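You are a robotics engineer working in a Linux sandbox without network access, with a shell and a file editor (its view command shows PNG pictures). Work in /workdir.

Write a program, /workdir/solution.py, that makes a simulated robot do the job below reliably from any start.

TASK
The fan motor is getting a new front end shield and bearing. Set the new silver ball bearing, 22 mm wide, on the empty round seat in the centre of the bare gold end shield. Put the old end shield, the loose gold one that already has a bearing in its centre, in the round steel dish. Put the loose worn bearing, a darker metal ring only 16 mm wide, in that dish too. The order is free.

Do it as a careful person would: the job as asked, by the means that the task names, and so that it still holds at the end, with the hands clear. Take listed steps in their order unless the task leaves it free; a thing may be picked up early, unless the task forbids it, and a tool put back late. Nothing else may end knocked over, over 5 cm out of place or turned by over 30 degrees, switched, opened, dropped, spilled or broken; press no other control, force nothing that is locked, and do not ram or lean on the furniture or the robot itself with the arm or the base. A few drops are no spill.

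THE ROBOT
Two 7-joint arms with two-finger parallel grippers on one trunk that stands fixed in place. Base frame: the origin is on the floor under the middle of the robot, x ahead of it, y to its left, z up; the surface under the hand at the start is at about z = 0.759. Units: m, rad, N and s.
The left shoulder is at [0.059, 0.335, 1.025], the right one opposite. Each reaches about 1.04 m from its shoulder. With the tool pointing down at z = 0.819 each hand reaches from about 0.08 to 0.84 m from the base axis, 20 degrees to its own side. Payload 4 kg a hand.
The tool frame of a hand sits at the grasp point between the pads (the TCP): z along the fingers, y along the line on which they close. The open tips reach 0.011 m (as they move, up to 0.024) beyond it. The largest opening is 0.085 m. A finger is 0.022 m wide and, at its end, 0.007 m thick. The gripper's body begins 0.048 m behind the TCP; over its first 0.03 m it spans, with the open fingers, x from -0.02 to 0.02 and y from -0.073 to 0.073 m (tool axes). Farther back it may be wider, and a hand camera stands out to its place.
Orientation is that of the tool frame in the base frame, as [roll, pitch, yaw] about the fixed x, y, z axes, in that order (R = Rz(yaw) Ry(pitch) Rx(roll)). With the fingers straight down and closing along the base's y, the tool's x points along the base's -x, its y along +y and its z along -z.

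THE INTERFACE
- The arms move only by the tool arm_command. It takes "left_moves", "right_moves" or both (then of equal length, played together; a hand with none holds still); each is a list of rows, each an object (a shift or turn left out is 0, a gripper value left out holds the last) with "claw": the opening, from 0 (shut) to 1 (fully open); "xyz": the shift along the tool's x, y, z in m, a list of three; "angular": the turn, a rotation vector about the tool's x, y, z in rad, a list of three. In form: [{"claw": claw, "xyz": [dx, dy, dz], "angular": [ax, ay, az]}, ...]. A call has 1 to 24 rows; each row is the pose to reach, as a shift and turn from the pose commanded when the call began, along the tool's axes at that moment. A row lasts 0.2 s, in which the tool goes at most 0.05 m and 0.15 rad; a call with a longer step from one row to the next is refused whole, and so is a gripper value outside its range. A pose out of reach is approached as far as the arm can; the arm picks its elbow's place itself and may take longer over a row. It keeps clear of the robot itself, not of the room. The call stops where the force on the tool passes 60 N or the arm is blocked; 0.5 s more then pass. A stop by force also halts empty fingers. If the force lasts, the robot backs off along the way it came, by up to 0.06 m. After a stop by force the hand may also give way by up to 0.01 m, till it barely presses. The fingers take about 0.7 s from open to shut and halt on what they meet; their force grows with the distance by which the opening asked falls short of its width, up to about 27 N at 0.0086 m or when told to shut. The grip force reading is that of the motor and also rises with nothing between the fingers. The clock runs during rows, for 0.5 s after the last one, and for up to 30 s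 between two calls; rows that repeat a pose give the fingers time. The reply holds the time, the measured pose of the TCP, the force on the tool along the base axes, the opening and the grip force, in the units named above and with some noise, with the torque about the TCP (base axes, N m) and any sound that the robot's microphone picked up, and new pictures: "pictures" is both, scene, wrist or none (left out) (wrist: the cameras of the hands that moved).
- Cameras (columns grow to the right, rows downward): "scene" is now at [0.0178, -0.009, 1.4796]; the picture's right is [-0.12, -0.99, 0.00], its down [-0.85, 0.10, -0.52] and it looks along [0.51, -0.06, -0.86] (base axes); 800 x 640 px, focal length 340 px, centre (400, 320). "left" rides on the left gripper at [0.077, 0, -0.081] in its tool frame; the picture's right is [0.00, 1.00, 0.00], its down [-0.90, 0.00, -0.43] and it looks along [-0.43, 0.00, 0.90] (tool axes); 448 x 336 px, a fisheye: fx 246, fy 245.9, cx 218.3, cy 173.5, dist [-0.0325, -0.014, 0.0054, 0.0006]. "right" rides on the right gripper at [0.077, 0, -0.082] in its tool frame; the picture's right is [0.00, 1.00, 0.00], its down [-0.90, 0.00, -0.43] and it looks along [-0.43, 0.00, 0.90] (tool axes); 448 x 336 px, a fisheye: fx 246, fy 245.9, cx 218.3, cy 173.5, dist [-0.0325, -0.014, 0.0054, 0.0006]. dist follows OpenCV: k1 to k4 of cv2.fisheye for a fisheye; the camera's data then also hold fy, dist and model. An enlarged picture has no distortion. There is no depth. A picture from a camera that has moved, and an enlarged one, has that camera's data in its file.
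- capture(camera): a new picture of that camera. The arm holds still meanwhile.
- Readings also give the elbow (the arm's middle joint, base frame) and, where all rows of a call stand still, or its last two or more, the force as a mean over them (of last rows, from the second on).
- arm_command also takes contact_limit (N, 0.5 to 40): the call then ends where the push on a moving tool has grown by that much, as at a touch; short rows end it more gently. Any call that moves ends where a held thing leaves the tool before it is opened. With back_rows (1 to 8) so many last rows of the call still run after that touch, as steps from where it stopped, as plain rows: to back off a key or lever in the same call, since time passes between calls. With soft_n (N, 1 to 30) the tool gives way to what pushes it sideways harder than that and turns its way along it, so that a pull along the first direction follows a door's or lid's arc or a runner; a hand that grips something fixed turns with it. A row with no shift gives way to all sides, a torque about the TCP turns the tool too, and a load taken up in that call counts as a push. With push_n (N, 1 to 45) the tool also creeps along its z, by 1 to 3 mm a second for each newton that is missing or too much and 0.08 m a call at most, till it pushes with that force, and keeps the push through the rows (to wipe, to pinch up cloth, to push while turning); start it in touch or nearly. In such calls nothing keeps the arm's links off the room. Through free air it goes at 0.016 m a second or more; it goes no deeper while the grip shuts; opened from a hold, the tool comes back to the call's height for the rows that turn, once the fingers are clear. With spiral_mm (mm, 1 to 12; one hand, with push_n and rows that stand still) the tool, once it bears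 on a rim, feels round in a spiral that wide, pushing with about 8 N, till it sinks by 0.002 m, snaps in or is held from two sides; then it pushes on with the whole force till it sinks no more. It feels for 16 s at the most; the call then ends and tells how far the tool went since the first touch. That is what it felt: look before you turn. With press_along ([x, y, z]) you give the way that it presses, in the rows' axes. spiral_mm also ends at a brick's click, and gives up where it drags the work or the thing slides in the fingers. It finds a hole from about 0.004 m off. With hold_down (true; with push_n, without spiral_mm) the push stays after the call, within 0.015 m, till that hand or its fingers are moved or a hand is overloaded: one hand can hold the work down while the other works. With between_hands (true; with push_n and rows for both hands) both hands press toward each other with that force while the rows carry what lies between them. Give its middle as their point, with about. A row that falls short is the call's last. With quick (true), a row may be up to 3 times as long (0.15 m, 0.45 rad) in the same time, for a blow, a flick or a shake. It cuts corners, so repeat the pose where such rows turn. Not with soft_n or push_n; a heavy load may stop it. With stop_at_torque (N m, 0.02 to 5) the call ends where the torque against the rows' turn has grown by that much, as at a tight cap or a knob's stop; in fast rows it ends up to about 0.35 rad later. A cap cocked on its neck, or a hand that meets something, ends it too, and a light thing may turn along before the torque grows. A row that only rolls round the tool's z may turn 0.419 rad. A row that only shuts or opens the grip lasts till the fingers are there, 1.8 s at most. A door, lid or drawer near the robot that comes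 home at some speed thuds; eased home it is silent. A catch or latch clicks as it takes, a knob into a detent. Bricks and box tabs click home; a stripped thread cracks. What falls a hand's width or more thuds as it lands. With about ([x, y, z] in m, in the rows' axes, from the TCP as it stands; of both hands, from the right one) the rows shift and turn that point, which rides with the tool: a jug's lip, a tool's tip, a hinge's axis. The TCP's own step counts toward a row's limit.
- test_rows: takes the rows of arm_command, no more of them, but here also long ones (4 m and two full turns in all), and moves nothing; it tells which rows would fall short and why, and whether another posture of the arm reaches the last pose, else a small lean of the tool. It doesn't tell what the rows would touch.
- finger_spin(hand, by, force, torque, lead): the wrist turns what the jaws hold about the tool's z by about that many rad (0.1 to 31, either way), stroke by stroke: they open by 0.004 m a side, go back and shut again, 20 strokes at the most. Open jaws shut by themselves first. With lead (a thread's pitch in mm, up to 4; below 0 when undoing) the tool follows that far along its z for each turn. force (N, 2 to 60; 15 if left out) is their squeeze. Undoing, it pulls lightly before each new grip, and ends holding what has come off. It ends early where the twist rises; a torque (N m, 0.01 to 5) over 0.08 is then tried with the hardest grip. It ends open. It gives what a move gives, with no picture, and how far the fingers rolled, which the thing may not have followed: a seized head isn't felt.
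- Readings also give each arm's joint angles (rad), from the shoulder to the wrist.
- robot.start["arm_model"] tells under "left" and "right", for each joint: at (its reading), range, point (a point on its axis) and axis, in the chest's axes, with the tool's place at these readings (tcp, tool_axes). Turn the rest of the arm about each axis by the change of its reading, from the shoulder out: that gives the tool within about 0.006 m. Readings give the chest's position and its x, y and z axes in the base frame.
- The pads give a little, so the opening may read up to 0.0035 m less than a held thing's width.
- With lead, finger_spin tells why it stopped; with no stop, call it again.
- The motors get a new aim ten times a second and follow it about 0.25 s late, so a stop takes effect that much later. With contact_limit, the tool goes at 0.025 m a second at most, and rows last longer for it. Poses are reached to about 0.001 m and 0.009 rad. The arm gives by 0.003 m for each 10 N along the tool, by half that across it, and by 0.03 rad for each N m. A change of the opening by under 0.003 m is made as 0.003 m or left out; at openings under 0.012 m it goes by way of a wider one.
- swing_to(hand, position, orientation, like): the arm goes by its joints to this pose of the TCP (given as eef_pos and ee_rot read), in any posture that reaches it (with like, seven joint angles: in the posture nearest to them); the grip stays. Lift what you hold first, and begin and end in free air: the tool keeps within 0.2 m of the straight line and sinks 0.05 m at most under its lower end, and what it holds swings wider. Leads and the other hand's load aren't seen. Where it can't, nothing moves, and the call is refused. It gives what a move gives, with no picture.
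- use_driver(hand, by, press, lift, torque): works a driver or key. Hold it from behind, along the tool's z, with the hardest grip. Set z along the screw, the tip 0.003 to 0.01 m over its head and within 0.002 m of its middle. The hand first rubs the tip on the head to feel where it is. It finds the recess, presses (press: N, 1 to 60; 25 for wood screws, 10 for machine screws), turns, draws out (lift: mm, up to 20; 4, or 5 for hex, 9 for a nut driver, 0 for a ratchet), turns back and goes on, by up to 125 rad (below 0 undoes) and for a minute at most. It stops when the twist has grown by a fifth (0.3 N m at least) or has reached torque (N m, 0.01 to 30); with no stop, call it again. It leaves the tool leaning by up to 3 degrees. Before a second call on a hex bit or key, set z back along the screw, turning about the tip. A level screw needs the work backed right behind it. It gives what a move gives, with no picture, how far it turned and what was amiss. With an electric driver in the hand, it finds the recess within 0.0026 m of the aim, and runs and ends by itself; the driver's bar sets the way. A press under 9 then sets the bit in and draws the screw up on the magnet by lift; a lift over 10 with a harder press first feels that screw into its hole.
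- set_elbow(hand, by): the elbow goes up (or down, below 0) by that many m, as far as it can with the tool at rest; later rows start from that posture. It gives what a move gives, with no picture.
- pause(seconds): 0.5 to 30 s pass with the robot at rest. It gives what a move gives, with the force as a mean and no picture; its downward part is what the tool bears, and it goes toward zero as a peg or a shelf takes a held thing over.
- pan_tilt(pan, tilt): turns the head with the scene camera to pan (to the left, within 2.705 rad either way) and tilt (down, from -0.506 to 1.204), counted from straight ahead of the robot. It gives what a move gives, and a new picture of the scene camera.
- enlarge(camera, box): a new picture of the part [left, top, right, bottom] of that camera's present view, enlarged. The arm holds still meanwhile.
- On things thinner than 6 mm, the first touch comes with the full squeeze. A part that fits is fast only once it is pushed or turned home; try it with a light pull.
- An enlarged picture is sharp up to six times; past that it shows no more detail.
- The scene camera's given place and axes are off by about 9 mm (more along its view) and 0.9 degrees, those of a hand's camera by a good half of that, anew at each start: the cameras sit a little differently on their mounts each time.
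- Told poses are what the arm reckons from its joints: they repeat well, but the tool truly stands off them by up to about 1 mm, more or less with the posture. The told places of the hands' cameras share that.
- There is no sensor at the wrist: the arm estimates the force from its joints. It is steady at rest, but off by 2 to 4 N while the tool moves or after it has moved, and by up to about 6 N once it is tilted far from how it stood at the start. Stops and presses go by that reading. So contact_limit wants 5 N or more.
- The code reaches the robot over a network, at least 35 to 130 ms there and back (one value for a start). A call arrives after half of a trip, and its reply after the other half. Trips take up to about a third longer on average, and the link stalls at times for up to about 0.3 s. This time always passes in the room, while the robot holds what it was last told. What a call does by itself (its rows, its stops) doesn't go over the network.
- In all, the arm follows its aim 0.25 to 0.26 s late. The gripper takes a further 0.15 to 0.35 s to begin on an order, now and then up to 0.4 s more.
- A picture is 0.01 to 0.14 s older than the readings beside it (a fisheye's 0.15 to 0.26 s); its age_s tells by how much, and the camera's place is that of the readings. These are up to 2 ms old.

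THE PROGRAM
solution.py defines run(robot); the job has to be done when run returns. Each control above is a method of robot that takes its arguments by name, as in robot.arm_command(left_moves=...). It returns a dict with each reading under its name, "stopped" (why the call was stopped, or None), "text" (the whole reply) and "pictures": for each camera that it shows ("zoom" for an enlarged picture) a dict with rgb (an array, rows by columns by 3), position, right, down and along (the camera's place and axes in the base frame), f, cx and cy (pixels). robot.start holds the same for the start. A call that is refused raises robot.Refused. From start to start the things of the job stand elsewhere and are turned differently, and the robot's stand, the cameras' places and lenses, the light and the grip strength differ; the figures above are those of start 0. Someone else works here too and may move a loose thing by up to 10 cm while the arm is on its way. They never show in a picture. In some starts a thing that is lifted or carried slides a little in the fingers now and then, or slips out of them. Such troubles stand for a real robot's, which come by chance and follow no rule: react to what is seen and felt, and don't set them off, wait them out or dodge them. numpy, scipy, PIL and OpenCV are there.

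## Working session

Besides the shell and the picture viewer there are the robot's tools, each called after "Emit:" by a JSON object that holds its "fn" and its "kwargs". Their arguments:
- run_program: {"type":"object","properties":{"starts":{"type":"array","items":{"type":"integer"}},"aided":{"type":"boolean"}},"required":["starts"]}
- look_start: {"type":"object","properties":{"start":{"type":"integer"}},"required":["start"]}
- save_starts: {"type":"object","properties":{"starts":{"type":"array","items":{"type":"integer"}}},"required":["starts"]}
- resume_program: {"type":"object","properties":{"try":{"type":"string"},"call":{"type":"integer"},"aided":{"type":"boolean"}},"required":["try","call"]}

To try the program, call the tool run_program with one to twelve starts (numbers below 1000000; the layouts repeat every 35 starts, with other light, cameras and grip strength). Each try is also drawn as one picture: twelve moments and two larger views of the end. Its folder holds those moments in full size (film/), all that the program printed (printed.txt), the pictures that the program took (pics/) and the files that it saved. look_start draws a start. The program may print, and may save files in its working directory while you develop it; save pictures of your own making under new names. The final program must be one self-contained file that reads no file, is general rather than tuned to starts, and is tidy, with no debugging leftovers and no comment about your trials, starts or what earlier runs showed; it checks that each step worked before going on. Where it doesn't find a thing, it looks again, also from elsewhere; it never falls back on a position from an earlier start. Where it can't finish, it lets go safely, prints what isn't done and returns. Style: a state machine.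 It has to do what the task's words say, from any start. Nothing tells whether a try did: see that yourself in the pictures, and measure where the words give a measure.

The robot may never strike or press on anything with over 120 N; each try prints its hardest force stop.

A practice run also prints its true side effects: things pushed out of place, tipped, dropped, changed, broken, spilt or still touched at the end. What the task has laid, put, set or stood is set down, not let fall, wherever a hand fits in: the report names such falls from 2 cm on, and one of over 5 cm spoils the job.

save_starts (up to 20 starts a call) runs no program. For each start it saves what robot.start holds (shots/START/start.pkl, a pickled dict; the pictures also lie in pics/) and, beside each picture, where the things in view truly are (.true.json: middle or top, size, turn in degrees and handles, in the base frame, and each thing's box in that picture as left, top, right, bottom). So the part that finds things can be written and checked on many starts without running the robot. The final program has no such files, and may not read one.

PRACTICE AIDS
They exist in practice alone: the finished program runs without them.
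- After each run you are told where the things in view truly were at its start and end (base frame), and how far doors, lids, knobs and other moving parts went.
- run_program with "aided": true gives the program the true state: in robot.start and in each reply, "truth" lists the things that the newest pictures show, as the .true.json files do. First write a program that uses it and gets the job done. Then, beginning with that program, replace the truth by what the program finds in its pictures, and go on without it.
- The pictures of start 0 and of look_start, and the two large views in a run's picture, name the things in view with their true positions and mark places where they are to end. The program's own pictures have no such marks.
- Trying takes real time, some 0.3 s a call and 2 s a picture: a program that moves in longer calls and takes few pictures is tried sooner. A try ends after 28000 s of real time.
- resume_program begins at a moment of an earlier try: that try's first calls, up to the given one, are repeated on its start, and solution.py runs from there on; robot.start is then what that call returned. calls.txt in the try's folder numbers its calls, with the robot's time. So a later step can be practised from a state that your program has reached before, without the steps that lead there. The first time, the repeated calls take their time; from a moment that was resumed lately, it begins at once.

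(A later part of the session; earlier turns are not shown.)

View /workdir/pics/m.png

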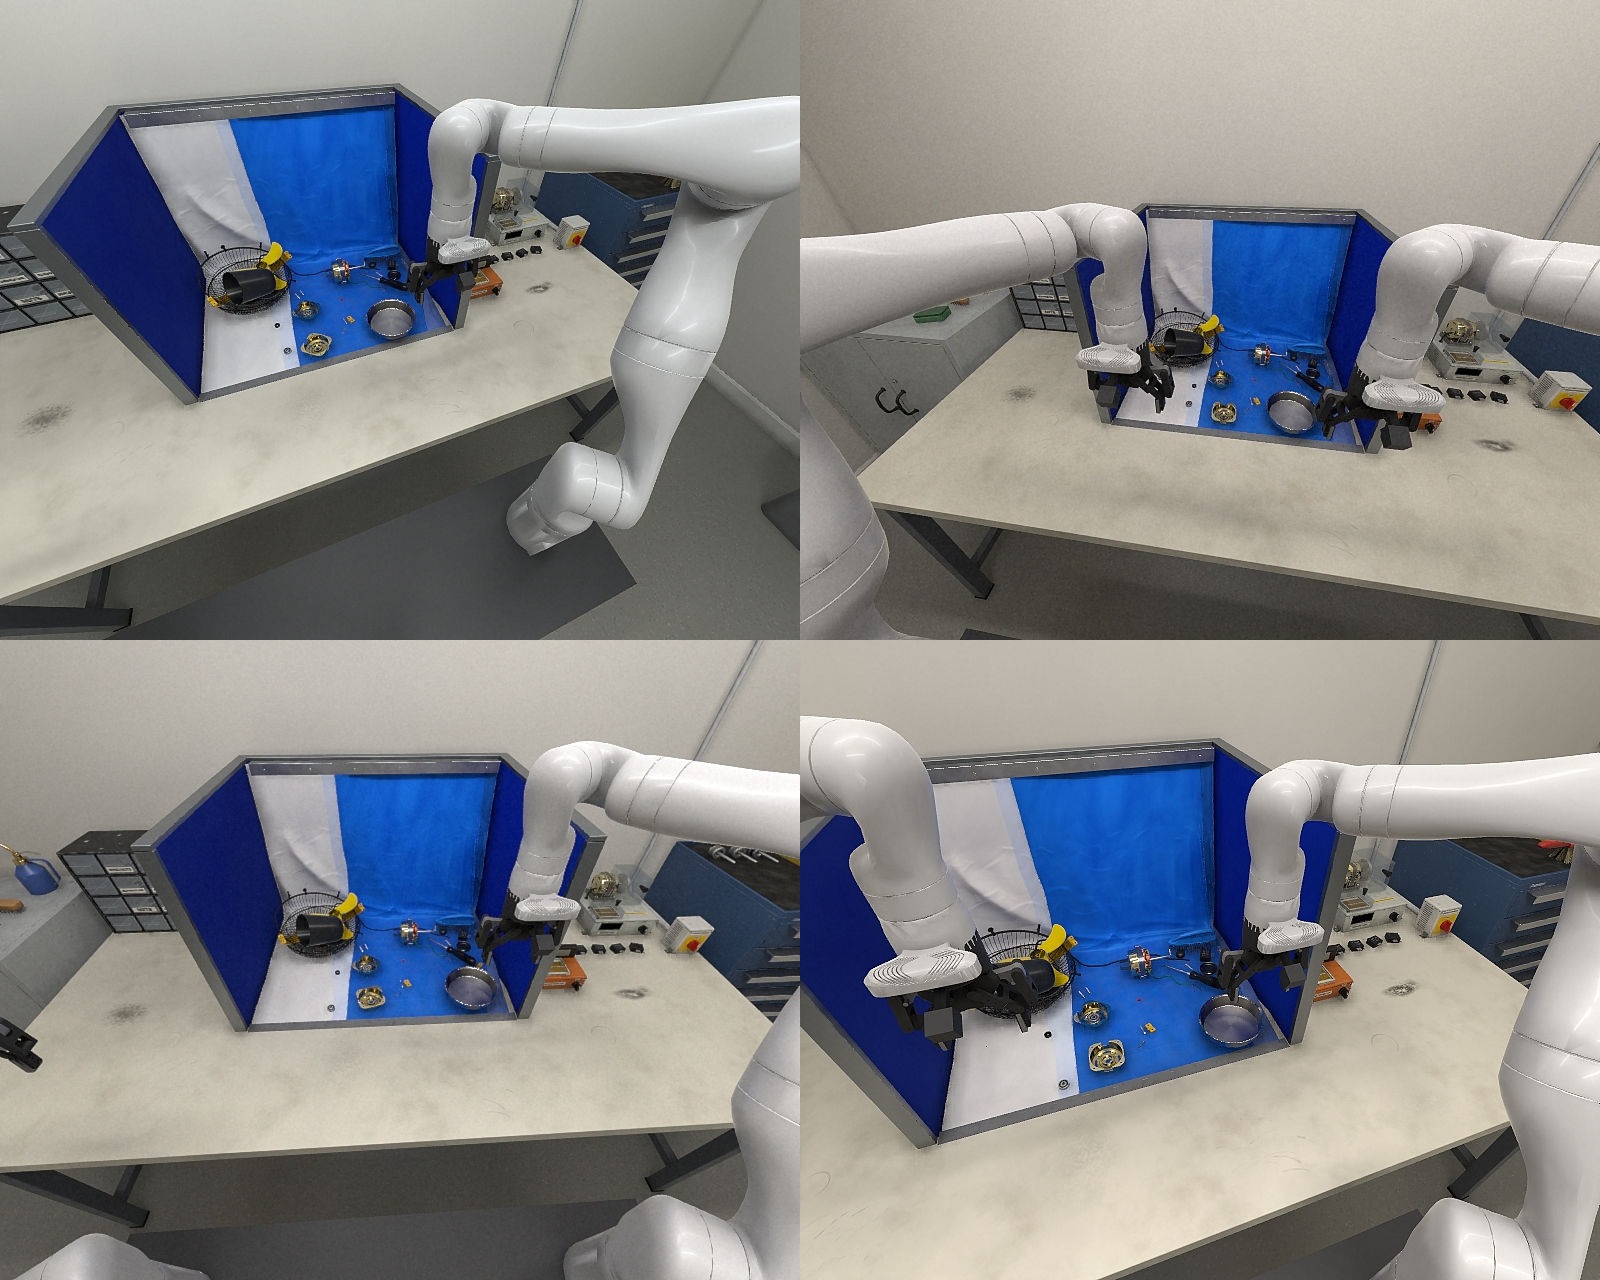

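```bash
cd /workdir; python3 - <<'E'
import pickle,numpy as np
d=pickle.load(open('shots/20/start.pkl','rb'));p=d['pictures']['scene']
def ray(u,v): return p['along']+p['right']*(u-p['cx'])/p['f']+p['down']*(v-p['cy'])/p['f']
def onz(u,v,z): r=ray(u,v); return p['position']+r*(z-p['position'][2])/r[2]
def onx(u,v,x): r=ray(u,v); return p['position']+r*(x-p['position'][0])/r[0]
for uv in [(236,390),(247,391),(517,379),(527,379),(380,385),(380,378)]: print(uv,onz(*uv,0.76))
for uv in [(133,207),(155,207),(588,200),(606,200)]: print(uv,onx(*uv,0.575))
print(onz(240,116,1.2),onz(505,114,1.2))
print(onz(400,520,0.76),onz(400,505,0.76))
for s in (15,20):
    d=pickle.load(open(f'shots/{s}/start.pkl','rb'));print(d['text'])
for s in range(35):
    d=pickle.load(open(f'shots/{s}/start.pkl','rb'));print(s,d['left_ee_rot'],d['left_joint angles'],d['right_joint angles'],d['chest position'],d['pictures']['scene']['f'],d['pictures']['left']['f'])
E
```

```text
(236, 390) [0.57422843 0.39739637 0.76      ]
(247, 391) [0.56956699 0.36776512 0.76      ]
(517, 379) [ 0.5709014  -0.34827121  0.76      ]
(527, 379) [ 0.56950277 -0.37518468  0.76      ]
(380, 385) [0.57049918 0.02062016 0.76      ]
(380, 378) [0.59338349 0.02041338 0.76      ]
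(133, 207) [0.575     0.395567  1.2610451]
(155, 207) [0.575      0.36161317 1.26022443]
(588, 200) [ 0.575      -0.35216511  1.25539894]
(606, 200) [ 0.575      -0.38378002  1.25467144]
[1.44376379 0.49526588 1.2       ] [ 1.4233276  -0.45957109  1.2       ]
[ 0.24755639 -0.01572188  0.76      ] [ 0.27468511 -0.01713232  0.76      ]
t: 0.0
left_eef_pos: [0.3292, 0.5519, 1.0588]
left_ee_rot: [-3.14, 0.002, -3.141]
left_ft_force: [0.0, 0.0, 0.0]
left_wrist_torque: [0.0, 0.0, 0.0]
left_width: 0.0853
left_grip_force: 0.1
left_joint angles: [-0.461, 0.099, 0.264, 1.716, -0.03, 1.33, -2.41]
left_elbow: [0.0969, 0.354, 1.4429]
right_eef_pos: [0.4649, -0.2817, 1.0469]
right_ee_rot: [3.141, 0.0, 3.14]
right_ft_force: [0.0, 0.0, 0.0]
right_wrist_torque: [0.0, 0.0, 0.0]
right_width: 0.0853
right_grip_force: 0.0
right_joint angles: [-0.698, 0.564, -1.34, 1.543, 0.55, 1.471, 2.478]
right_elbow: [0.221, -0.4789, 1.3841]
chest position: [-0.0003, 0.0, 1.0248]
chest axes: [[1.0, -0.0002, 0.0], [0.0002, 1.0, 0.0], [0.0, 0.0, 1.0]]
head pan, tilt: [-0.356, 0.817]
t: 0.0
left_eef_pos: [0.3192, 0.5635, 1.0565]
left_ee_rot: [-3.141, 0.0, -3.141]
left_ft_force: [0.0, 0.0, 0.0]
left_wrist_torque: [0.0, 0.0, 0.0]
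left_width: 0.0852
left_grip_force: 0.0
left_joint angles: [-0.592, 0.101, 0.164, 1.719, -0.017, 1.323, -2.384]
left_elbow: [0.0929, 0.3591, 1.443]
right_eef_pos: [0.4858, -0.2441, 1.0764]
right_ee_rot: [-3.142, 0.002, -3.142]
right_ft_force: [0.0, 0.0, 0.0]
right_wrist_torque: [0.0, 0.0, 0.0]
right_width: 0.0852
right_grip_force: 0.1
right_joint angles: [-0.501, 0.532, -1.19, 1.381, 0.492, 1.546, 2.494]
right_elbow: [0.2389, -0.4381, 1.3902]
chest position: [-0.0, -0.0001, 1.0249]
chest axes: [[1.0, -0.0002, 0.0], [0.0002, 1.0, 0.0], [0.0, 0.0, 1.0]]
head pan, tilt: [-0.052, 0.757]
0 [3.14, -0.002, -3.141] [-0.206, 0.36, -0.541, 1.552, 0.192, 1.285, 2.779] [0.037, 0.312, -0.609, 1.325, 0.176, 1.559, 2.517] [-0.0, -0.0001, 1.0249] 340.5 246.0
1 [-3.14, 0.002, -3.141] [-0.386, 0.569, -1.1, 1.407, 0.503, 1.464, 2.443] [-0.426, 0.513, -1.058, 1.424, 0.445, 1.459, 2.519] [-0.0, -0.0001, 1.0247] 334.0 246.0
2 [-3.142, 0.001, -3.14] [-0.044, 0.243, -0.55, 1.557, 0.127, 1.377, 2.623] [-0.326, 0.248, -0.888, 1.429, 0.192, 1.553, 2.588] [0.0001, 0.0001, 1.025] 299.1 246.0
3 [-3.14, 0.0, -3.142] [-0.386, 0.389, -1.159, 1.436, 0.354, 1.543, 2.388] [-0.305, 0.328, -0.974, 1.477, 0.271, 1.478, 2.473] [0.0001, 0.0, 1.0248] 363.5 246.0
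4 [3.142, 0.0, -3.141] [-0.098, 0.262, -0.679, 1.368, 0.164, 1.567, 2.576] [-0.363, 0.304, -0.984, 1.517, 0.251, 1.456, 2.51] [-0.0, -0.0001, 1.0248] 342.2 246.0
5 [-3.141, 0.0, 3.141] [-0.044, 0.143, -0.428, 1.477, 0.059, 1.534, 2.759] [0.072, 0.361, -0.627, 1.37, 0.209, 1.477, 2.459] [-0.0, -0.0001, 1.0249] 319.1 246.0
6 [-3.14, 0.002, 3.14] [-0.295, 0.487, -0.84, 1.487, 0.367, 1.33, 2.569] [-0.269, 0.312, -0.913, 1.487, 0.248, 1.464, 2.494] [-0.0001, 0.0, 1.025] 346.9 246.0
7 [3.142, 0.0, 3.141] [-0.393, 0.499, -0.981, 1.459, 0.415, 1.403, 2.541] [-0.031, 0.34, -0.723, 1.367, 0.223, 1.517, 2.468] [-0.0001, -0.0001, 1.025] 356.5 246.0
8 [-3.141, -0.002, -3.141] [-0.38, 0.386, -0.803, 1.48, 0.278, 1.395, 2.707] [-0.059, 0.539, -0.71, 1.302, 0.344, 1.422, 2.51] [-0.0001, 0.0001, 1.0247] 351.3 246.0
9 [-3.141, 0.0, 3.139] [-0.236, 0.168, -0.663, 1.491, 0.103, 1.518, 2.717] [-0.157, 0.525, -0.794, 1.349, 0.37, 1.417, 2.517] [-0.0001, 0.0001, 1.0248] 361.0 246.0
10 [3.142, -0.002, 3.14] [-0.148, 0.391, -0.565, 1.426, 0.209, 1.386, 2.721] [-0.501, 0.497, -1.105, 1.449, 0.445, 1.463, 2.538] [-0.0, 0.0001, 1.0247] 315.2 246.0
11 [3.141, 0.0, -3.141] [0.171, 0.311, -0.447, 1.3, 0.133, 1.56, 2.541] [-0.475, 0.553, -1.171, 1.417, 0.506, 1.496, 2.466] [-0.0, 0.0, 1.0247] 360.8 246.0
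12 [3.141, 0.0, -3.138] [-0.447, 0.4, -1.246, 1.41, 0.379, 1.595, 2.375] [-0.571, 0.368, -1.271, 1.545, 0.351, 1.489, 2.429] [0.0001, -0.0001, 1.0248] 351.5 246.0
13 [-3.141, 0.002, 3.14] [-0.065, 0.195, -0.518, 1.538, 0.098, 1.433, 2.684] [-0.342, 0.529, -0.997, 1.401, 0.44, 1.447, 2.498] [-0.0001, 0.0002, 1.0248] 406.3 246.0
14 [-3.141, 0.0, 3.141] [-0.215, 0.321, -0.545, 1.415, 0.166, 1.452, 2.813] [-0.012, 0.342, -0.668, 1.477, 0.213, 1.396, 2.477] [-0.0001, 0.0002, 1.0249] 390.8 246.0
15 [-3.14, 0.002, -3.141] [-0.461, 0.099, 0.264, 1.716, -0.03, 1.33, -2.41] [-0.698, 0.564, -1.34, 1.543, 0.55, 1.471, 2.478] [-0.0003, 0.0, 1.0248] 323.8 246.0
16 [3.14, 0.0, 3.141] [2.314, -0.759, 1.365, 1.531, 0.754, 1.742, 2.274] [-0.049, 0.33, -0.709, 1.429, 0.215, 1.459, 2.485] [0.0001, -0.0002, 1.025] 330.5 246.0
17 [-3.138, -0.005, -3.138] [-0.759, 0.597, -1.515, 1.429, 0.593, 1.658, 2.452] [-0.106, 0.536, -0.756, 1.326, 0.363, 1.419, 2.508] [-0.0, -0.0001, 1.0249] 334.8 246.0
18 [3.141, 0.0, 3.141] [-0.023, 0.22, -0.513, 1.489, 0.108, 1.461, 2.649] [-0.538, 0.38, -1.255, 1.55, 0.361, 1.475, 2.41] [-0.0001, 0.0002, 1.0248] 311.1 246.0
19 [-3.141, 0.0, -3.142] [-0.211, 0.511, -0.833, 1.372, 0.375, 1.419, 2.531] [-0.272, 0.269, -0.853, 1.489, 0.201, 1.473, 2.562] [-0.0, 0.0001, 1.0248] 329.0 246.0
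20 [-3.141, 0.0, -3.141] [-0.592, 0.101, 0.164, 1.719, -0.017, 1.323, -2.384] [-0.501, 0.532, -1.19, 1.381, 0.492, 1.546, 2.494] [-0.0, -0.0001, 1.0249] 338.2 246.0
21 [3.141, 0.0, -3.14] [-0.087, 0.243, -0.607, 1.517, 0.14, 1.426, 2.615] [-0.293, 0.496, -0.894, 1.401, 0.384, 1.424, 2.545] [0.0, -0.0001, 1.0248] 354.4 246.0
22 [3.141, 0.002, -3.141] [0.157, 0.284, -0.421, 1.349, 0.115, 1.531, 2.574] [-0.206, 0.283, -0.799, 1.492, 0.202, 1.454, 2.543] [-0.0001, 0.0, 1.0246] 325.4 246.0
23 [-3.141, 0.0, 3.142] [0.045, 0.208, -0.426, 1.468, 0.086, 1.484, 2.67] [-0.168, 0.515, -0.806, 1.325, 0.367, 1.452, 2.525] [-0.0002, 0.0, 1.0248] 349.4 246.0
24 [3.141, 0.002, -3.141] [-0.431, 0.401, -0.909, 1.414, 0.316, 1.475, 2.674] [-0.401, 0.33, -1.056, 1.536, 0.288, 1.443, 2.473] [0.0001, -0.0001, 1.0248] 357.4 246.0
25 [3.14, 0.0, 3.141] [-0.583, 0.646, -1.389, 1.461, 0.635, 1.552, 2.365] [0.195, 0.311, -0.419, 1.271, 0.126, 1.585, 2.545] [-0.0, -0.0001, 1.0248] 350.6 246.0
26 [-3.141, 0.002, 3.14] [-0.644, 0.471, -1.487, 1.536, 0.469, 1.562, 2.306] [-0.047, 0.284, -0.656, 1.358, 0.173, 1.557, 2.548] [0.0001, -0.0001, 1.0248] 312.8 246.0
27 [3.142, 0.0, 3.141] [0.213, 0.328, -0.417, 1.321, 0.131, 1.518, 2.524] [-0.684, 0.569, -1.312, 1.578, 0.555, 1.426, 2.47] [-0.0, 0.0001, 1.0248] 403.6 246.0
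28 [-3.141, 0.0, 3.141] [-0.574, 0.452, -1.431, 1.452, 0.449, 1.618, 2.321] [-0.234, 0.278, -0.826, 1.48, 0.204, 1.47, 2.548] [0.0, 0.0, 1.0248] 401.3 246.0
29 [3.141, 0.0, -3.141] [-0.016, 0.257, -0.552, 1.51, 0.136, 1.412, 2.601] [-0.267, 0.304, -0.922, 1.403, 0.241, 1.55, 2.505] [0.0001, 0.0, 1.0248] 353.3 246.0
30 [3.142, 0.002, -3.14] [-0.487, 0.545, -1.114, 1.511, 0.492, 1.391, 2.484] [-0.007, 0.241, -0.538, 1.426, 0.12, 1.508, 2.618] [-0.0002, -0.0002, 1.0248] 338.3 246.0
31 [-3.142, 0.0, 3.14] [-0.108, 0.471, -0.648, 1.379, 0.283, 1.384, 2.604] [-0.482, 0.55, -1.19, 1.388, 0.506, 1.534, 2.47] [0.0, -0.0, 1.0248] 391.9 246.0
32 [-3.141, 0.002, 3.141] [-0.784, 0.492, -1.63, 1.571, 0.494, 1.599, 2.302] [0.353, 0.335, -0.257, 1.227, 0.084, 1.59, 2.548] [0.0001, 0.0001, 1.0249] 308.0 246.0
33 [3.14, 0.002, -3.141] [-0.443, 0.599, -1.204, 1.407, 0.557, 1.506, 2.409] [-0.316, 0.557, -0.974, 1.45, 0.463, 1.375, 2.466] [-0.0001, -0.0001, 1.0251] 385.2 246.0
34 [-3.141, 0.002, -3.141] [-0.56, 0.674, -1.367, 1.51, 0.661, 1.492, 2.33] [0.009, 0.354, -0.696, 1.354, 0.225, 1.511, 2.454] [0.0001, 0.0001, 1.025] 368.0 246.0
```

```bash
mkdir -p /workdir/dev; cd /workdir; cat > dev/lib0.py <<'E'
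import numpy as np, pickle, cv2
from scipy.spatial.transform import Rotation as Rot

def tool_R(az,tilt):
    z=np.array([np.sin(tilt)*np.cos(az),np.sin(tilt)*np.sin(az),-np.cos(tilt)])
    x=np.array([np.cos(tilt)*np.cos(az),np.cos(tilt)*np.sin(az),np.sin(tilt)])
    return np.column_stack([x,np.cross(z,x),z])
class A:
    def __init__(s,robot):
        s.r=robot; s.last=robot.start; s.n=0
        s.truth={}
        s.note(robot.start)
    def note(s,rep):
        s.last=rep
        for t in rep.get('truth') or []:
            s.truth[t['name']]=t
        return rep
    def pose(s,h='left'):
        return np.array(s.last[h+'_eef_pos']),Rot.from_euler('xyz',s.last[h+'_ee_rot']).as_matrix()
    def go(s,p,R=None,h='left',claw=None,step=0.04,**kw):
        p0,R0=s.pose(h)
        if R is None: R=R0
        d=R0.T@(np.array(p)-p0); w=Rot.from_matrix(R0.T@R).as_rotvec()
        n=int(min(24,max(1,np.ceil(max(np.linalg.norm(d)/step,np.linalg.norm(w)/0.13)))))
        rows=[{'xyz':list(map(float,d*k/n)),'angular':list(map(float,w*k/n))} for k in range(1,n+1)]
        if claw is not None:
            for r in rows: r['claw']=claw
        s.note(s.r.arm_command(**{h+'_moves':rows},**kw))
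        p1,R1=s.pose(h)
        print(h,'go',np.round(p,4),'err',np.round(p1-p,4),np.round(Rot.from_matrix(R.T@R1).as_rotvec(),3),s.last['stopped'],'q',s.last[h+'_joint angles'],'elbow',s.last[h+'_elbow'],'F',s.last[h+'_ft_force'],'w',s.last[h+'_width'])
    def roll(s,a,h='left'):
        n=int(np.ceil(abs(a)/0.35))
        s.note(s.r.arm_command(**{h+'_moves':[{'angular':[0,0,a*k/n]} for k in range(1,n+1)]}))
    def claw(s,c,h='left'):
        s.note(s.r.arm_command(**{h+'_moves':[{'claw':c}]*3}))
        print('claw',c,s.last[h+'_width'],s.last[h+'_grip_force'])
    def save(s,name,rep,key):
        p=rep['pictures'][key]
        pickle.dump({'pic':p,'rep':{k:v for k,v in rep.items() if k!='pictures'},'truth':s.truth},open(name+'.pkl','wb'))
        return p
    def cap(s,name,cam='left'):
        return s.save(name,s.note(s.r.capture(camera=cam)),cam)
    def zoom(s,name,box,cam='left'):
        return s.save(name,s.note(s.r.enlarge(camera=cam,box=[int(b) for b in box])),'zoom')
def project(p,X):
    c=np.asarray(X,float)-p['position']
    x,y,z=c@p['right'],c@p['down'],c@p['along']
    if p.get('model')=='fisheye':
        r=np.hypot(x,y)+1e-12; th=np.arctan2(r,z); k=p['dist']
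        td=th*(1+k[0]*th**2+k[1]*th**4+k[2]*th**6+k[3]*th**8)
        return np.stack([p['cx']+p['f']*td*x/r,p['cy']+p['fy']*td*y/r],-1)
    return np.stack([p['cx']+p['f']*x/z,p['cy']+p.get('fy',p['f'])*y/z],-1)
E
cat > dev/t1.py <<'E'
def run(robot):
    a=A(robot)
    print(robot.start.keys()); print(robot.start['truth'])
    a.go([0.30,-0.40,1.05],h='right')
    a.go([0.33,0.30,1.05])
    a.roll(-np.pi)
    rep=a.note(robot.pan_tilt(pan=0.0,tilt=0.85)); p=a.save('scene',rep,'scene')
    print(rep['text'])
    F=np.array(a.truth['front end shield']['centre'])
    u,v=project(p,F+[-0.07,-0.05,0])
    z=a.zoom('scene_z',[u-100,v-60,u+100,v+60],'scene')
    print(a.last['text']); print({k:(v if k!='rgb' else v.shape) for k,v in z.items()})
    for n in ['bare end shield','new ball bearing','worn bearing','front end shield','steel parts dish']:
        X=np.array(a.truth[n]['centre'])
        az=np.arctan2(X[1]-0.335,X[0]-0.059)
        R=tool_R(az,np.radians(30))
        dist=0.17 if 'dish' not in n else 0.22
        look=R@np.array([-0.43,0,0.9])
        if n=='worn bearing': X=X-[0.04,0,0]
        tcp=X-look*dist-R@np.array([0.077,0,-0.081])
        a.go(tcp+[0,0,0.04],R); a.go(tcp,R)
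        k=n.split()[0]
        p=a.cap(k)
        u,v=project(p,a.truth[n]['centre'])
        w=110 if 'dish' in n else 70 if 'shield' in n else 35
        z=a.zoom(k+'_z',[u-w,v-w,u+w,v+w])
        print({k:(v if k!='rgb' else v.shape) for k,v in z.items()})
        a.go(tcp+[0,0,0.04],R)
E
cat dev/lib0.py dev/t1.py > solution.py
```

```text
(no output)
```

Emit:
{"fn": "run_program", "kwargs": {"starts": [0], "aided": true}}

```text
start 0: the program crashed; ended at 11 s after 5 calls; force stops 0; side effects: none; picture: runs/004_start0/film.png
truly, at the start (base frame, m): worn bearing middle [0.727, 0.192, 0.763], turned -90.0 degrees; steel parts dish middle [0.615, -0.12, 0.781], turned -90.0 degrees; front end shield middle [0.74, 0.101, 0.772], turned -38.0 degrees; dish top [0.615, -0.12, 0.774], turned -90.0 degrees; new ball bearing middle [0.572, 0.2, 0.763], turned -58.0 degrees; bearing seat top [0.582, 0.099, 0.767], turned -152.0 degrees; bare end shield middle [0.582, 0.099, 0.772], turned -152.0 degrees; left front guard clip middle [0.748, 0.292, 0.838], turned to 90.0 degrees (shut 0.0, open 90.0); motor cover middle [0.814, 0.236, 0.865], turned -3.0 degrees; plain yoke clamp middle [0.668, -0.021, 0.763], turned 22.0 degrees; motor cowl middle [0.851, 0.205, 0.815], turned -95.0 degrees; right front guard clip middle [0.854, 0.122, 0.815], turned to 90.0 degrees (shut 0.0, open 90.0)
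truly, at the end (base frame, m): worn bearing middle [0.727, 0.192, 0.763], turned -90.0 degrees; steel parts dish middle [0.615, -0.12, 0.781], turned -90.0 degrees; front end shield middle [0.74, 0.101, 0.772], turned -38.0 degrees; dish top [0.615, -0.12, 0.774], turned -90.0 degrees; new ball bearing middle [0.572, 0.2, 0.763], turned -58.0 degrees; bearing seat top [0.582, 0.099, 0.767], turned -152.0 degrees; bare end shield middle [0.582, 0.099, 0.772], turned -152.0 degrees; meter switch middle [0.616, -0.51, 0.782], turned to 0.0 degrees (shut 0.0, open 90.0)
truly, parts that move: left front guard clip turns from 0 (shut) to 90 (open) degrees: 90 at the start, 90 to 90 on the way, 90 at the end; right front guard clip turns from 0 (shut) to 90 (open) degrees: 90 at the start, 90 to 90 on the way, 90 at the end; meter switch turns from 0 (shut) to 90 (open) degrees: 0 at the start, 0 to 0 on the way, 0 at the end
7], 'yaw': 22.0, 'tilt': 0, 'foot_top_z': [0.76, 0.767]}, {'name': 'motor cowl', 'centre': [0.851, 0.205, 0.815], 'size': [0.097, 0.097, 0.022], 'yaw': -95.0, 'tilt': 10, 'foot_top_z': [0.794, 0.836]}, {'name': 'right front guard clip', 'centre': [0.854, 0.122, 0.815], 'handles': [[0.853, 0.115, 0.812]], 'moves': 'turns', 'axis': [0.97, -0.25, 0.07], 'pivot': [0.857, 0.133, 0.822], 'now': 90.0, 'shut_open': [0.0, 90.0]}]
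right go [ 0.3  -0.4   1.05] err [ 0.      0.0002 -0.0004] [-0.004 -0.002 -0.001] None q [0.935, -0.304, 0.937, 1.988, 0.246, 1.344, 3.065] elbow [-0.0048, -0.4321, 1.428] F [-0.8, 0.9, 0.9] w 0.0851
left go [0.33 0.3  1.05] err [-0.0002 -0.0002 -0.0006] [-0.    -0.002 -0.   ] None q [-0.117, -0.07, -0.208, 1.915, -0.014, 1.295, 3.056] elbow [0.0289, 0.3319, 1.444] F [0.2, -0.4, 0.5] w 0.0851
t: 10.9
left_eef_pos: [0.33, 0.2999, 1.05]
left_ee_rot: [-3.138, 0.002, 0.0]
left_ft_force: [-0.9, -0.9, -0.3]
left_wrist_torque: [0.16, 0.03, -0.05]
left_width: 0.0851
left_grip_force: 0.0
left_joint angles: [-1.777, -0.625, -1.091, 1.892, -0.541, 1.569, 0.777]
left_elbow: [0.1019, 0.0829, 1.3629]
right_eef_pos: [0.2999, -0.3998, 1.0499]
right_ee_rot: [3.141, 0.0, -3.141]
right_ft_force: [-0.7, 0.3, 0.2]
right_wrist_torque: [0.08, 0.02, -0.05]
right_width: 0.0851
right_grip_force: 0.1
right_joint angles: [0.932, -0.302, 0.93, 1.986, 0.246, 1.346, 3.061]
right_elbow: [-0.0049, -0.431, 1.428]
chest position: [-0.0, -0.0001, 1.0249]
chest axes: [[1.0, 0.0, 0.0], [0.0, 1.0, 0.0], [0.0, 0.0, 1.0]]
head pan, tilt: [0.0, 0.852]
4.00 times; it has an f, cx and cy of its own
{'position': array([0.0306, 0.    , 1.494 ]), 'right': array([-1.e-04, -1.e+00,  0.e+00]), 'down': array([-7.520e-01,  1.000e-04, -6.592e-01]), 'along': array([ 0.6592,  0.    , -0.752 ]), 'f': 1362.2, 'cx': 476.0, 'cy': 328.0, 'age_s': 0.092, 'rgb': (640, 800, 3)}
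Traceback (most recent call last):
  File "solution.py", line 73, in run
    a.go(tcp+[0,0,0.04],R); a.go(tcp,R)
    ~~~~^^^^^^^^^^^^^^^^^^
  File "solution.py", line 21, in go
    p0,R0=s.pose(h)
          ~~~~~~^^^
  File "solution.py", line 19, in pose
    return np.array(s.last[h+'_eef_pos']),Rot.from_euler('xyz',s.last[h+'_ee_rot']).as_matrix()
                    ~~~~~~^^^^^^^^^^^^^^
KeyError: 'left_eef_pos'
```

```bash
cd /workdir; sed -i 's/        s.last=rep$/        if "left_eef_pos" in rep: s.last=rep/' dev/lib0.py; sed -i "s/print(robot.start.keys()); print(robot.start\['truth'\])//; s/print(rep\['text'\])//" dev/t1.py; cat dev/lib0.py dev/t1.py > solution.py
```

```text
(no output)
```

Emit:
{"fn": "run_program", "kwargs": {"starts": [0], "aided": true}}

```text
start 0: the program ran to its end; ended at 29 s after 30 calls; force stops 0; side effects: none; picture: runs/005_start0/film.png
truly, at the start (base frame, m): worn bearing middle [0.727, 0.192, 0.763], turned -90.0 degrees; steel parts dish middle [0.615, -0.12, 0.781], turned -90.0 degrees; front end shield middle [0.74, 0.101, 0.772], turned -38.0 degrees; dish top [0.615, -0.12, 0.774], turned -90.0 degrees; new ball bearing middle [0.572, 0.2, 0.763], turned -58.0 degrees; bearing seat top [0.582, 0.099, 0.767], turned -152.0 degrees; bare end shield middle [0.582, 0.099, 0.772], turned -152.0 degrees; left front guard clip middle [0.748, 0.292, 0.838], turned to 90.0 degrees (shut 0.0, open 90.0); motor cover middle [0.814, 0.236, 0.865], turned -3.0 degrees; plain yoke clamp middle [0.668, -0.021, 0.763], turned 22.0 degrees; motor cowl middle [0.851, 0.205, 0.815], turned -95.0 degrees; right front guard clip middle [0.854, 0.122, 0.815], turned to 90.0 degrees (shut 0.0, open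 90.0)
truly, at the end (base frame, m): worn bearing middle [0.727, 0.192, 0.763], turned -90.0 degrees; steel parts dish middle [0.615, -0.12, 0.781], turned -90.0 degrees; front end shield middle [0.74, 0.101, 0.772], turned -38.0 degrees; dish top [0.615, -0.12, 0.774], turned -90.0 degrees; new ball bearing middle [0.572, 0.2, 0.763], turned -58.0 degrees; bearing seat top [0.582, 0.099, 0.767], turned -152.0 degrees; plain yoke clamp middle [0.668, -0.021, 0.763], turned 22.0 degrees; motor screw middle [0.669, -0.003, 0.763], turned 93.0 degrees; bare end shield middle [0.582, 0.099, 0.772], turned -152.0 degrees; lead ends middle [0.764, -0.168, 0.761], turned -90.0 degrees; fibre spacer middle [0.77, -0.015, 0.761], turned -115.0 degrees; cross-head screwdriver middle [0.805, -0.172, 0.771], turned 43.0 degrees; steel-bushed yoke clamp middle [0.732, -0.254, 0.763], turned -40.0 degrees; green motor lead middle [0.816, -0.104, 0.768]; base cap middle [0.826, -0.221, 0.764], turned -90.0 degrees; rotor shaft middle [0.875, -0.047, 0.797], turned to 0.0 degrees (shut 0.0, open 360.0)
truly, parts that move: left front guard clip turns from 0 (shut) to 90 (open) degrees: 90 at the start, 90 to 90 on the way, 90 at the end; right front guard clip turns from 0 (shut) to 90 (open) degrees: 90 at the start, 90 to 90 on the way, 90 at the end; meter switch turns from 0 (shut) to 90 (open) degrees: 0 at the start, 0 to 0 on the way, 0 at the end; rotor shaft turns from 0 (shut) to 360 (open) degrees: 0 at the start, 0 to 0 on the way, 0 at the end
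1.021, -1.833, 1.784, -1.562, 0.974, 1.169] elbow [0.275, 0.0379, 1.2391] F [0.6, 0.7, 1.2] w 0.0851
left go [0.6485 0.2002 0.8234] err [0.0006 0.0004 0.001 ] [0.002 0.007 0.004] None q [-2.262, -1.084, -1.885, 1.822, -1.688, 0.942, 1.265] elbow [0.2879, 0.033, 1.217] F [-1.0, -0.5, 1.9] w 0.0851
{'position': array([0.6726, 0.1947, 0.9339]), 'right': array([-0.2129, -0.9771, -0.0037]), 'down': array([-0.9734,  0.2125, -0.0856]), 'along': array([ 0.0844, -0.0146, -0.9964]), 'f': 1449.4, 'cx': 295.6, 'cy': 562.8, 'age_s': 0.174, 'rgb': (448, 448, 3)}
left go [0.6485 0.2002 0.8634] err [-0.0005 -0.001  -0.0006] [-0.004  0.    -0.009] None q [-2.246, -1.011, -1.845, 1.791, -1.564, 0.963, 1.168] elbow [0.2749, 0.0409, 1.2431] F [-0.5, -0.6, 0.7] w 0.0851
left go [0.7028 0.1138 0.8724] err [ 0.0003  0.0005 -0.0007] [ 0.001 -0.008  0.001] None q [-2.248, -1.084, -1.869, 1.494, -1.477, 1.009, 0.963] elbow [0.2841, 0.0291, 1.2161] F [-2.1, 0.0, 2.3] w 0.0851
left go [0.7028 0.1138 0.8324] err [0.0004 0.0004 0.0011] [0.005 0.008 0.003] None q [-2.25, -1.134, -1.915, 1.541, -1.576, 0.949, 1.051] elbow [0.29, 0.0231, 1.197] F [-0.3, -0.1, 1.4] w 0.0851
{'position': array([0.7255, 0.1052, 0.9426]), 'right': array([-0.3272, -0.9449, -0.0072]), 'down': array([-0.9412,  0.3267, -0.0857]), 'along': array([ 0.0833, -0.0212, -0.9963]), 'f': 739.1, 'cx': 225.0, 'cy': 225.4, 'age_s': 0.193, 'rgb': (448, 448, 3)}
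left go [0.7028 0.1138 0.8724] err [-0.0009 -0.0004 -0.0005] [-0.004 -0.004 -0.003] None q [-2.246, -1.082, -1.871, 1.503, -1.485, 1.011, 0.972] elbow [0.2839, 0.0288, 1.2169] F [-0.2, 0.0, 0.6] w 0.0851
left go [ 0.5815 -0.0926  0.9311] err [0.0004 0.0005 0.0003] [0.008 0.001 0.001] None q [-1.871, -0.979, -1.838, 1.468, -1.346, 1.04, 0.888] elbow [0.151, -0.0109, 1.254] F [-2.9, 0.0, 1.3] w 0.0851
left go [ 0.5815 -0.0926  0.8911] err [ 0.0004  0.0001 -0.0009] [-0.001 -0.004 -0.002] None q [-1.887, -1.026, -1.887, 1.51, -1.421, 0.993, 0.955] elbow [0.1591, -0.0201, 1.2369] F [-1.3, -0.3, 0.7] w 0.0851
{'position': array([ 0.6015, -0.1089,  0.9994]), 'right': array([-6.341e-01, -7.733e-01,  6.000e-04]), 'down': array([-0.7712,  0.6322, -0.0747]), 'along': array([ 0.0574, -0.0479, -0.9972]), 'f': 422.3, 'cx': 224.6, 'cy': 227.5, 'age_s': 0.168, 'rgb': (448, 448, 3)}
left go [ 0.5815 -0.0926  0.9311] err [-0.0005 -0.0005  0.0005] [-0.013  0.001  0.004] None q [-1.88, -0.974, -1.845, 1.468, -1.354, 1.052, 0.902] elbow [0.1539, -0.009, 1.256] F [-1.2, -0.3, 1.7] w 0.0851
```

```bash
cd /workdir; ls runs/005_start0 runs/005_start0/pics; cat runs/005_start0/calls.txt | cut -c1-150 | head -12; python3 - <<'E'
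import pickle,cv2,numpy as np,glob
d='runs/005_start0/'
import os
f=lambda n: pickle.load(open(glob.glob(d+'**/'+n+'.pkl',recursive=True)[0],'rb'))['pic']['rgb']
ims=[f(n+'_z') for n in ['bare','new','worn','front','steel']]+[cv2.copyMakeBorder(f('bare'),0,112,0,0,0)]
cv2.imwrite('pics/m.png',np.vstack([np.hstack(ims[:3]),np.hstack(ims[3:])])[:,:,::-1])
cv2.imwrite('pics/m2.png',f('scene_z')[:,:,::-1])
E
```

```text
runs/005_start0:
bare.pkl
bare_z.pkl
calls.txt
film
film.png
front.pkl
front_z.pkl
new.pkl
new_z.pkl
pics
printed.txt
scene.pkl
scene_z.pkl
solution.py
steel.pkl
steel_z.pkl
worn.pkl
worn_z.pkl

runs/005_start0/pics:
000_left.json
000_left.png
000_right.json
000_right.png
000_scene.json
000_scene.png
005_scene.json
005_scene.png
006_zoom.json
006_zoom.png
009_left.json
009_left.png
010_zoom.json
010_zoom.png
015_left.json
015_left.png
016_zoom.json
016_zoom.png
020_left.json
020_left.png
021_zoom.json
021_zoom.png
026_left.json
026_left.png
027_zoom.json
027_zoom.png
032_left.json
032_left.png
033_zoom.json
033_zoom.png
1 4.2 s arm_command
2 6.5 s arm_command
3 9.8 s arm_command
4 10.9 s pan_tilt
5 11.1 s enlarge
6 13.6 s arm_command
7 14.4 s arm_command
8 14.5 s capture
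9 14.6 s enlarge
10 15.4 s arm_command
11 16.6 s arm_command
12 17.4 s arm_command
```

View /workdir/pics/m.png

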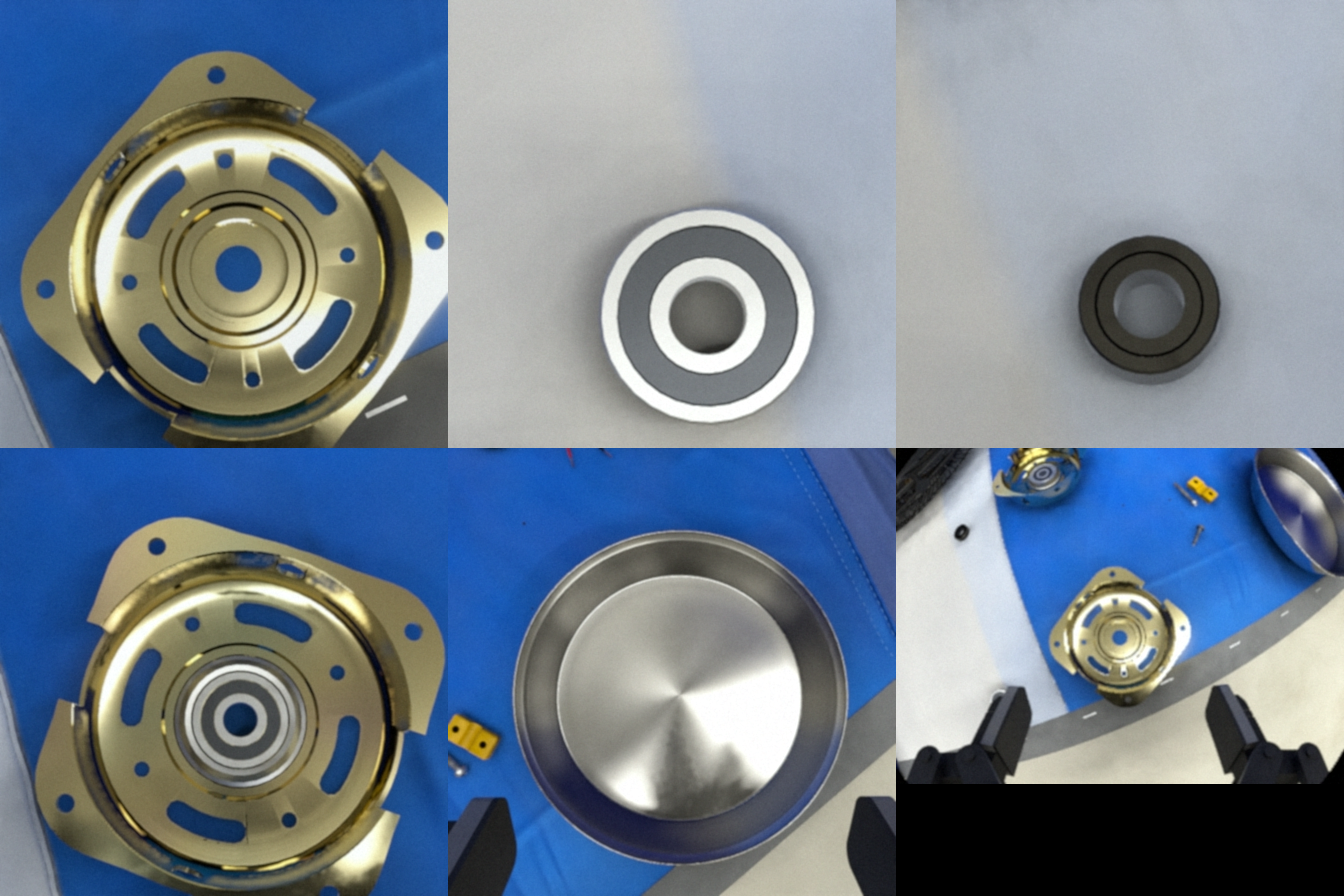

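View /workdir/runs/005_start0/film.png

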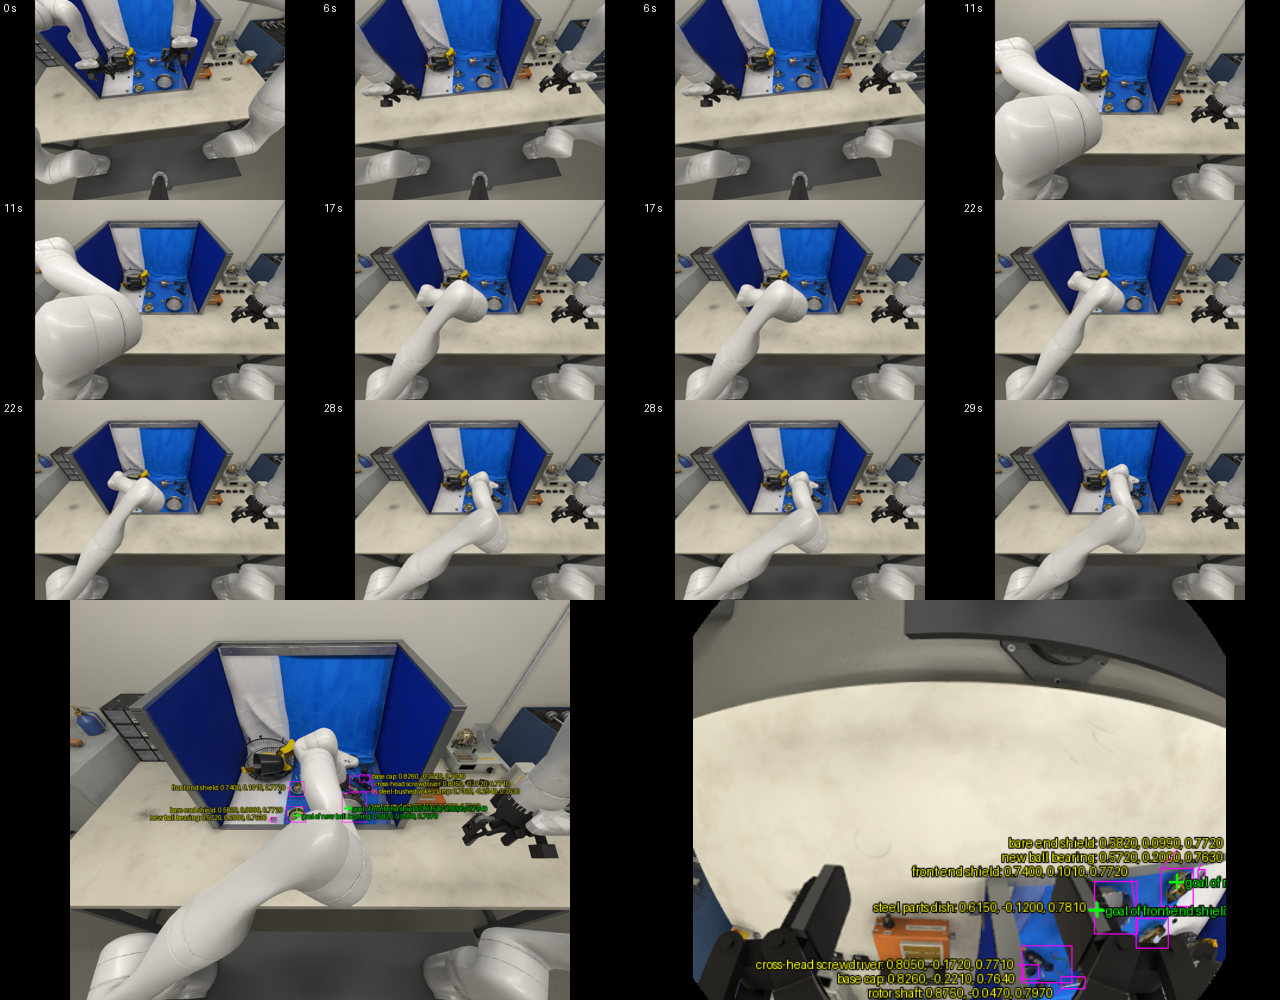

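View /workdir/pics/m2.png

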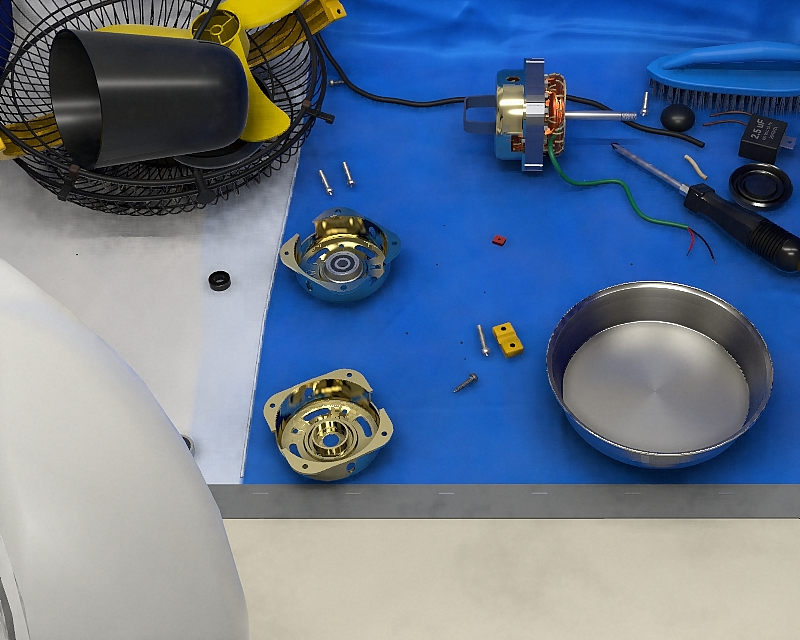

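```bash
cd /workdir; cat > dev/t2.py <<'E'
def run(robot):
    a=A(robot)
    a.go([0.30,-0.40,1.05],h='right')
    a.go([0.33,a.pose()[0][1],1.05])
    R=tool_R(-0.3,np.radians(20))
    a.note(robot.swing_to(hand='left',position=[0.42,0.22,1.0],orientation=list(Rot.from_matrix(R).as_euler('xyz')),like=[0.3,0,0,1.9,0,0.9,0]))
    print(a.last['text'])
    a.note(robot.pan_tilt(pan=0.0,tilt=0.85))
    # table touch
    for tilt in (0,15,30):
        R=tool_R(-0.1,np.radians(tilt))
        a.go([0.63,0.28,0.85],R)
        for c in (1.0,0.85,0.6,0.4,0.26,0.19,0.0):
            if tilt and c not in (0.85,0.26): continue
            a.go([0.63,0.28,0.80],R,claw=c); a.claw(c)
            a.go([0.63,0.28,0.76],R,step=0.002,contact_limit=6)
            a.note(robot.pause(seconds=0.5))
            print('TOUCH',tilt,c,a.last['left_width'],a.last['left_eef_pos'],a.last['left_ft_force'])
        a.go([0.63,0.28,0.85],R)
    R=tool_R(-0.3,0)
    a.claw(0)
    for n in ('bearing seat','dish'):
        X=np.array(a.truth[n]['top'])
        R=tool_R(np.arctan2(X[1]-0.335,X[0]-0.059),0)
        a.go([*a.pose()[0][:2],0.86],R)
        a.go([X[0],X[1],0.86],R)
        a.go([X[0],X[1],0.81],R)
        a.go([X[0],X[1],0.775],R,step=0.002,contact_limit=6)
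        a.note(robot.pause(seconds=0.5))
        print('TOUCH',n,a.last['left_width'],a.last['left_eef_pos'],a.last['left_ft_force'])
    a.go([X[0],X[1],0.86],R)
E
cat dev/lib0.py dev/t2.py > solution.py
```

```text
(no output)
```

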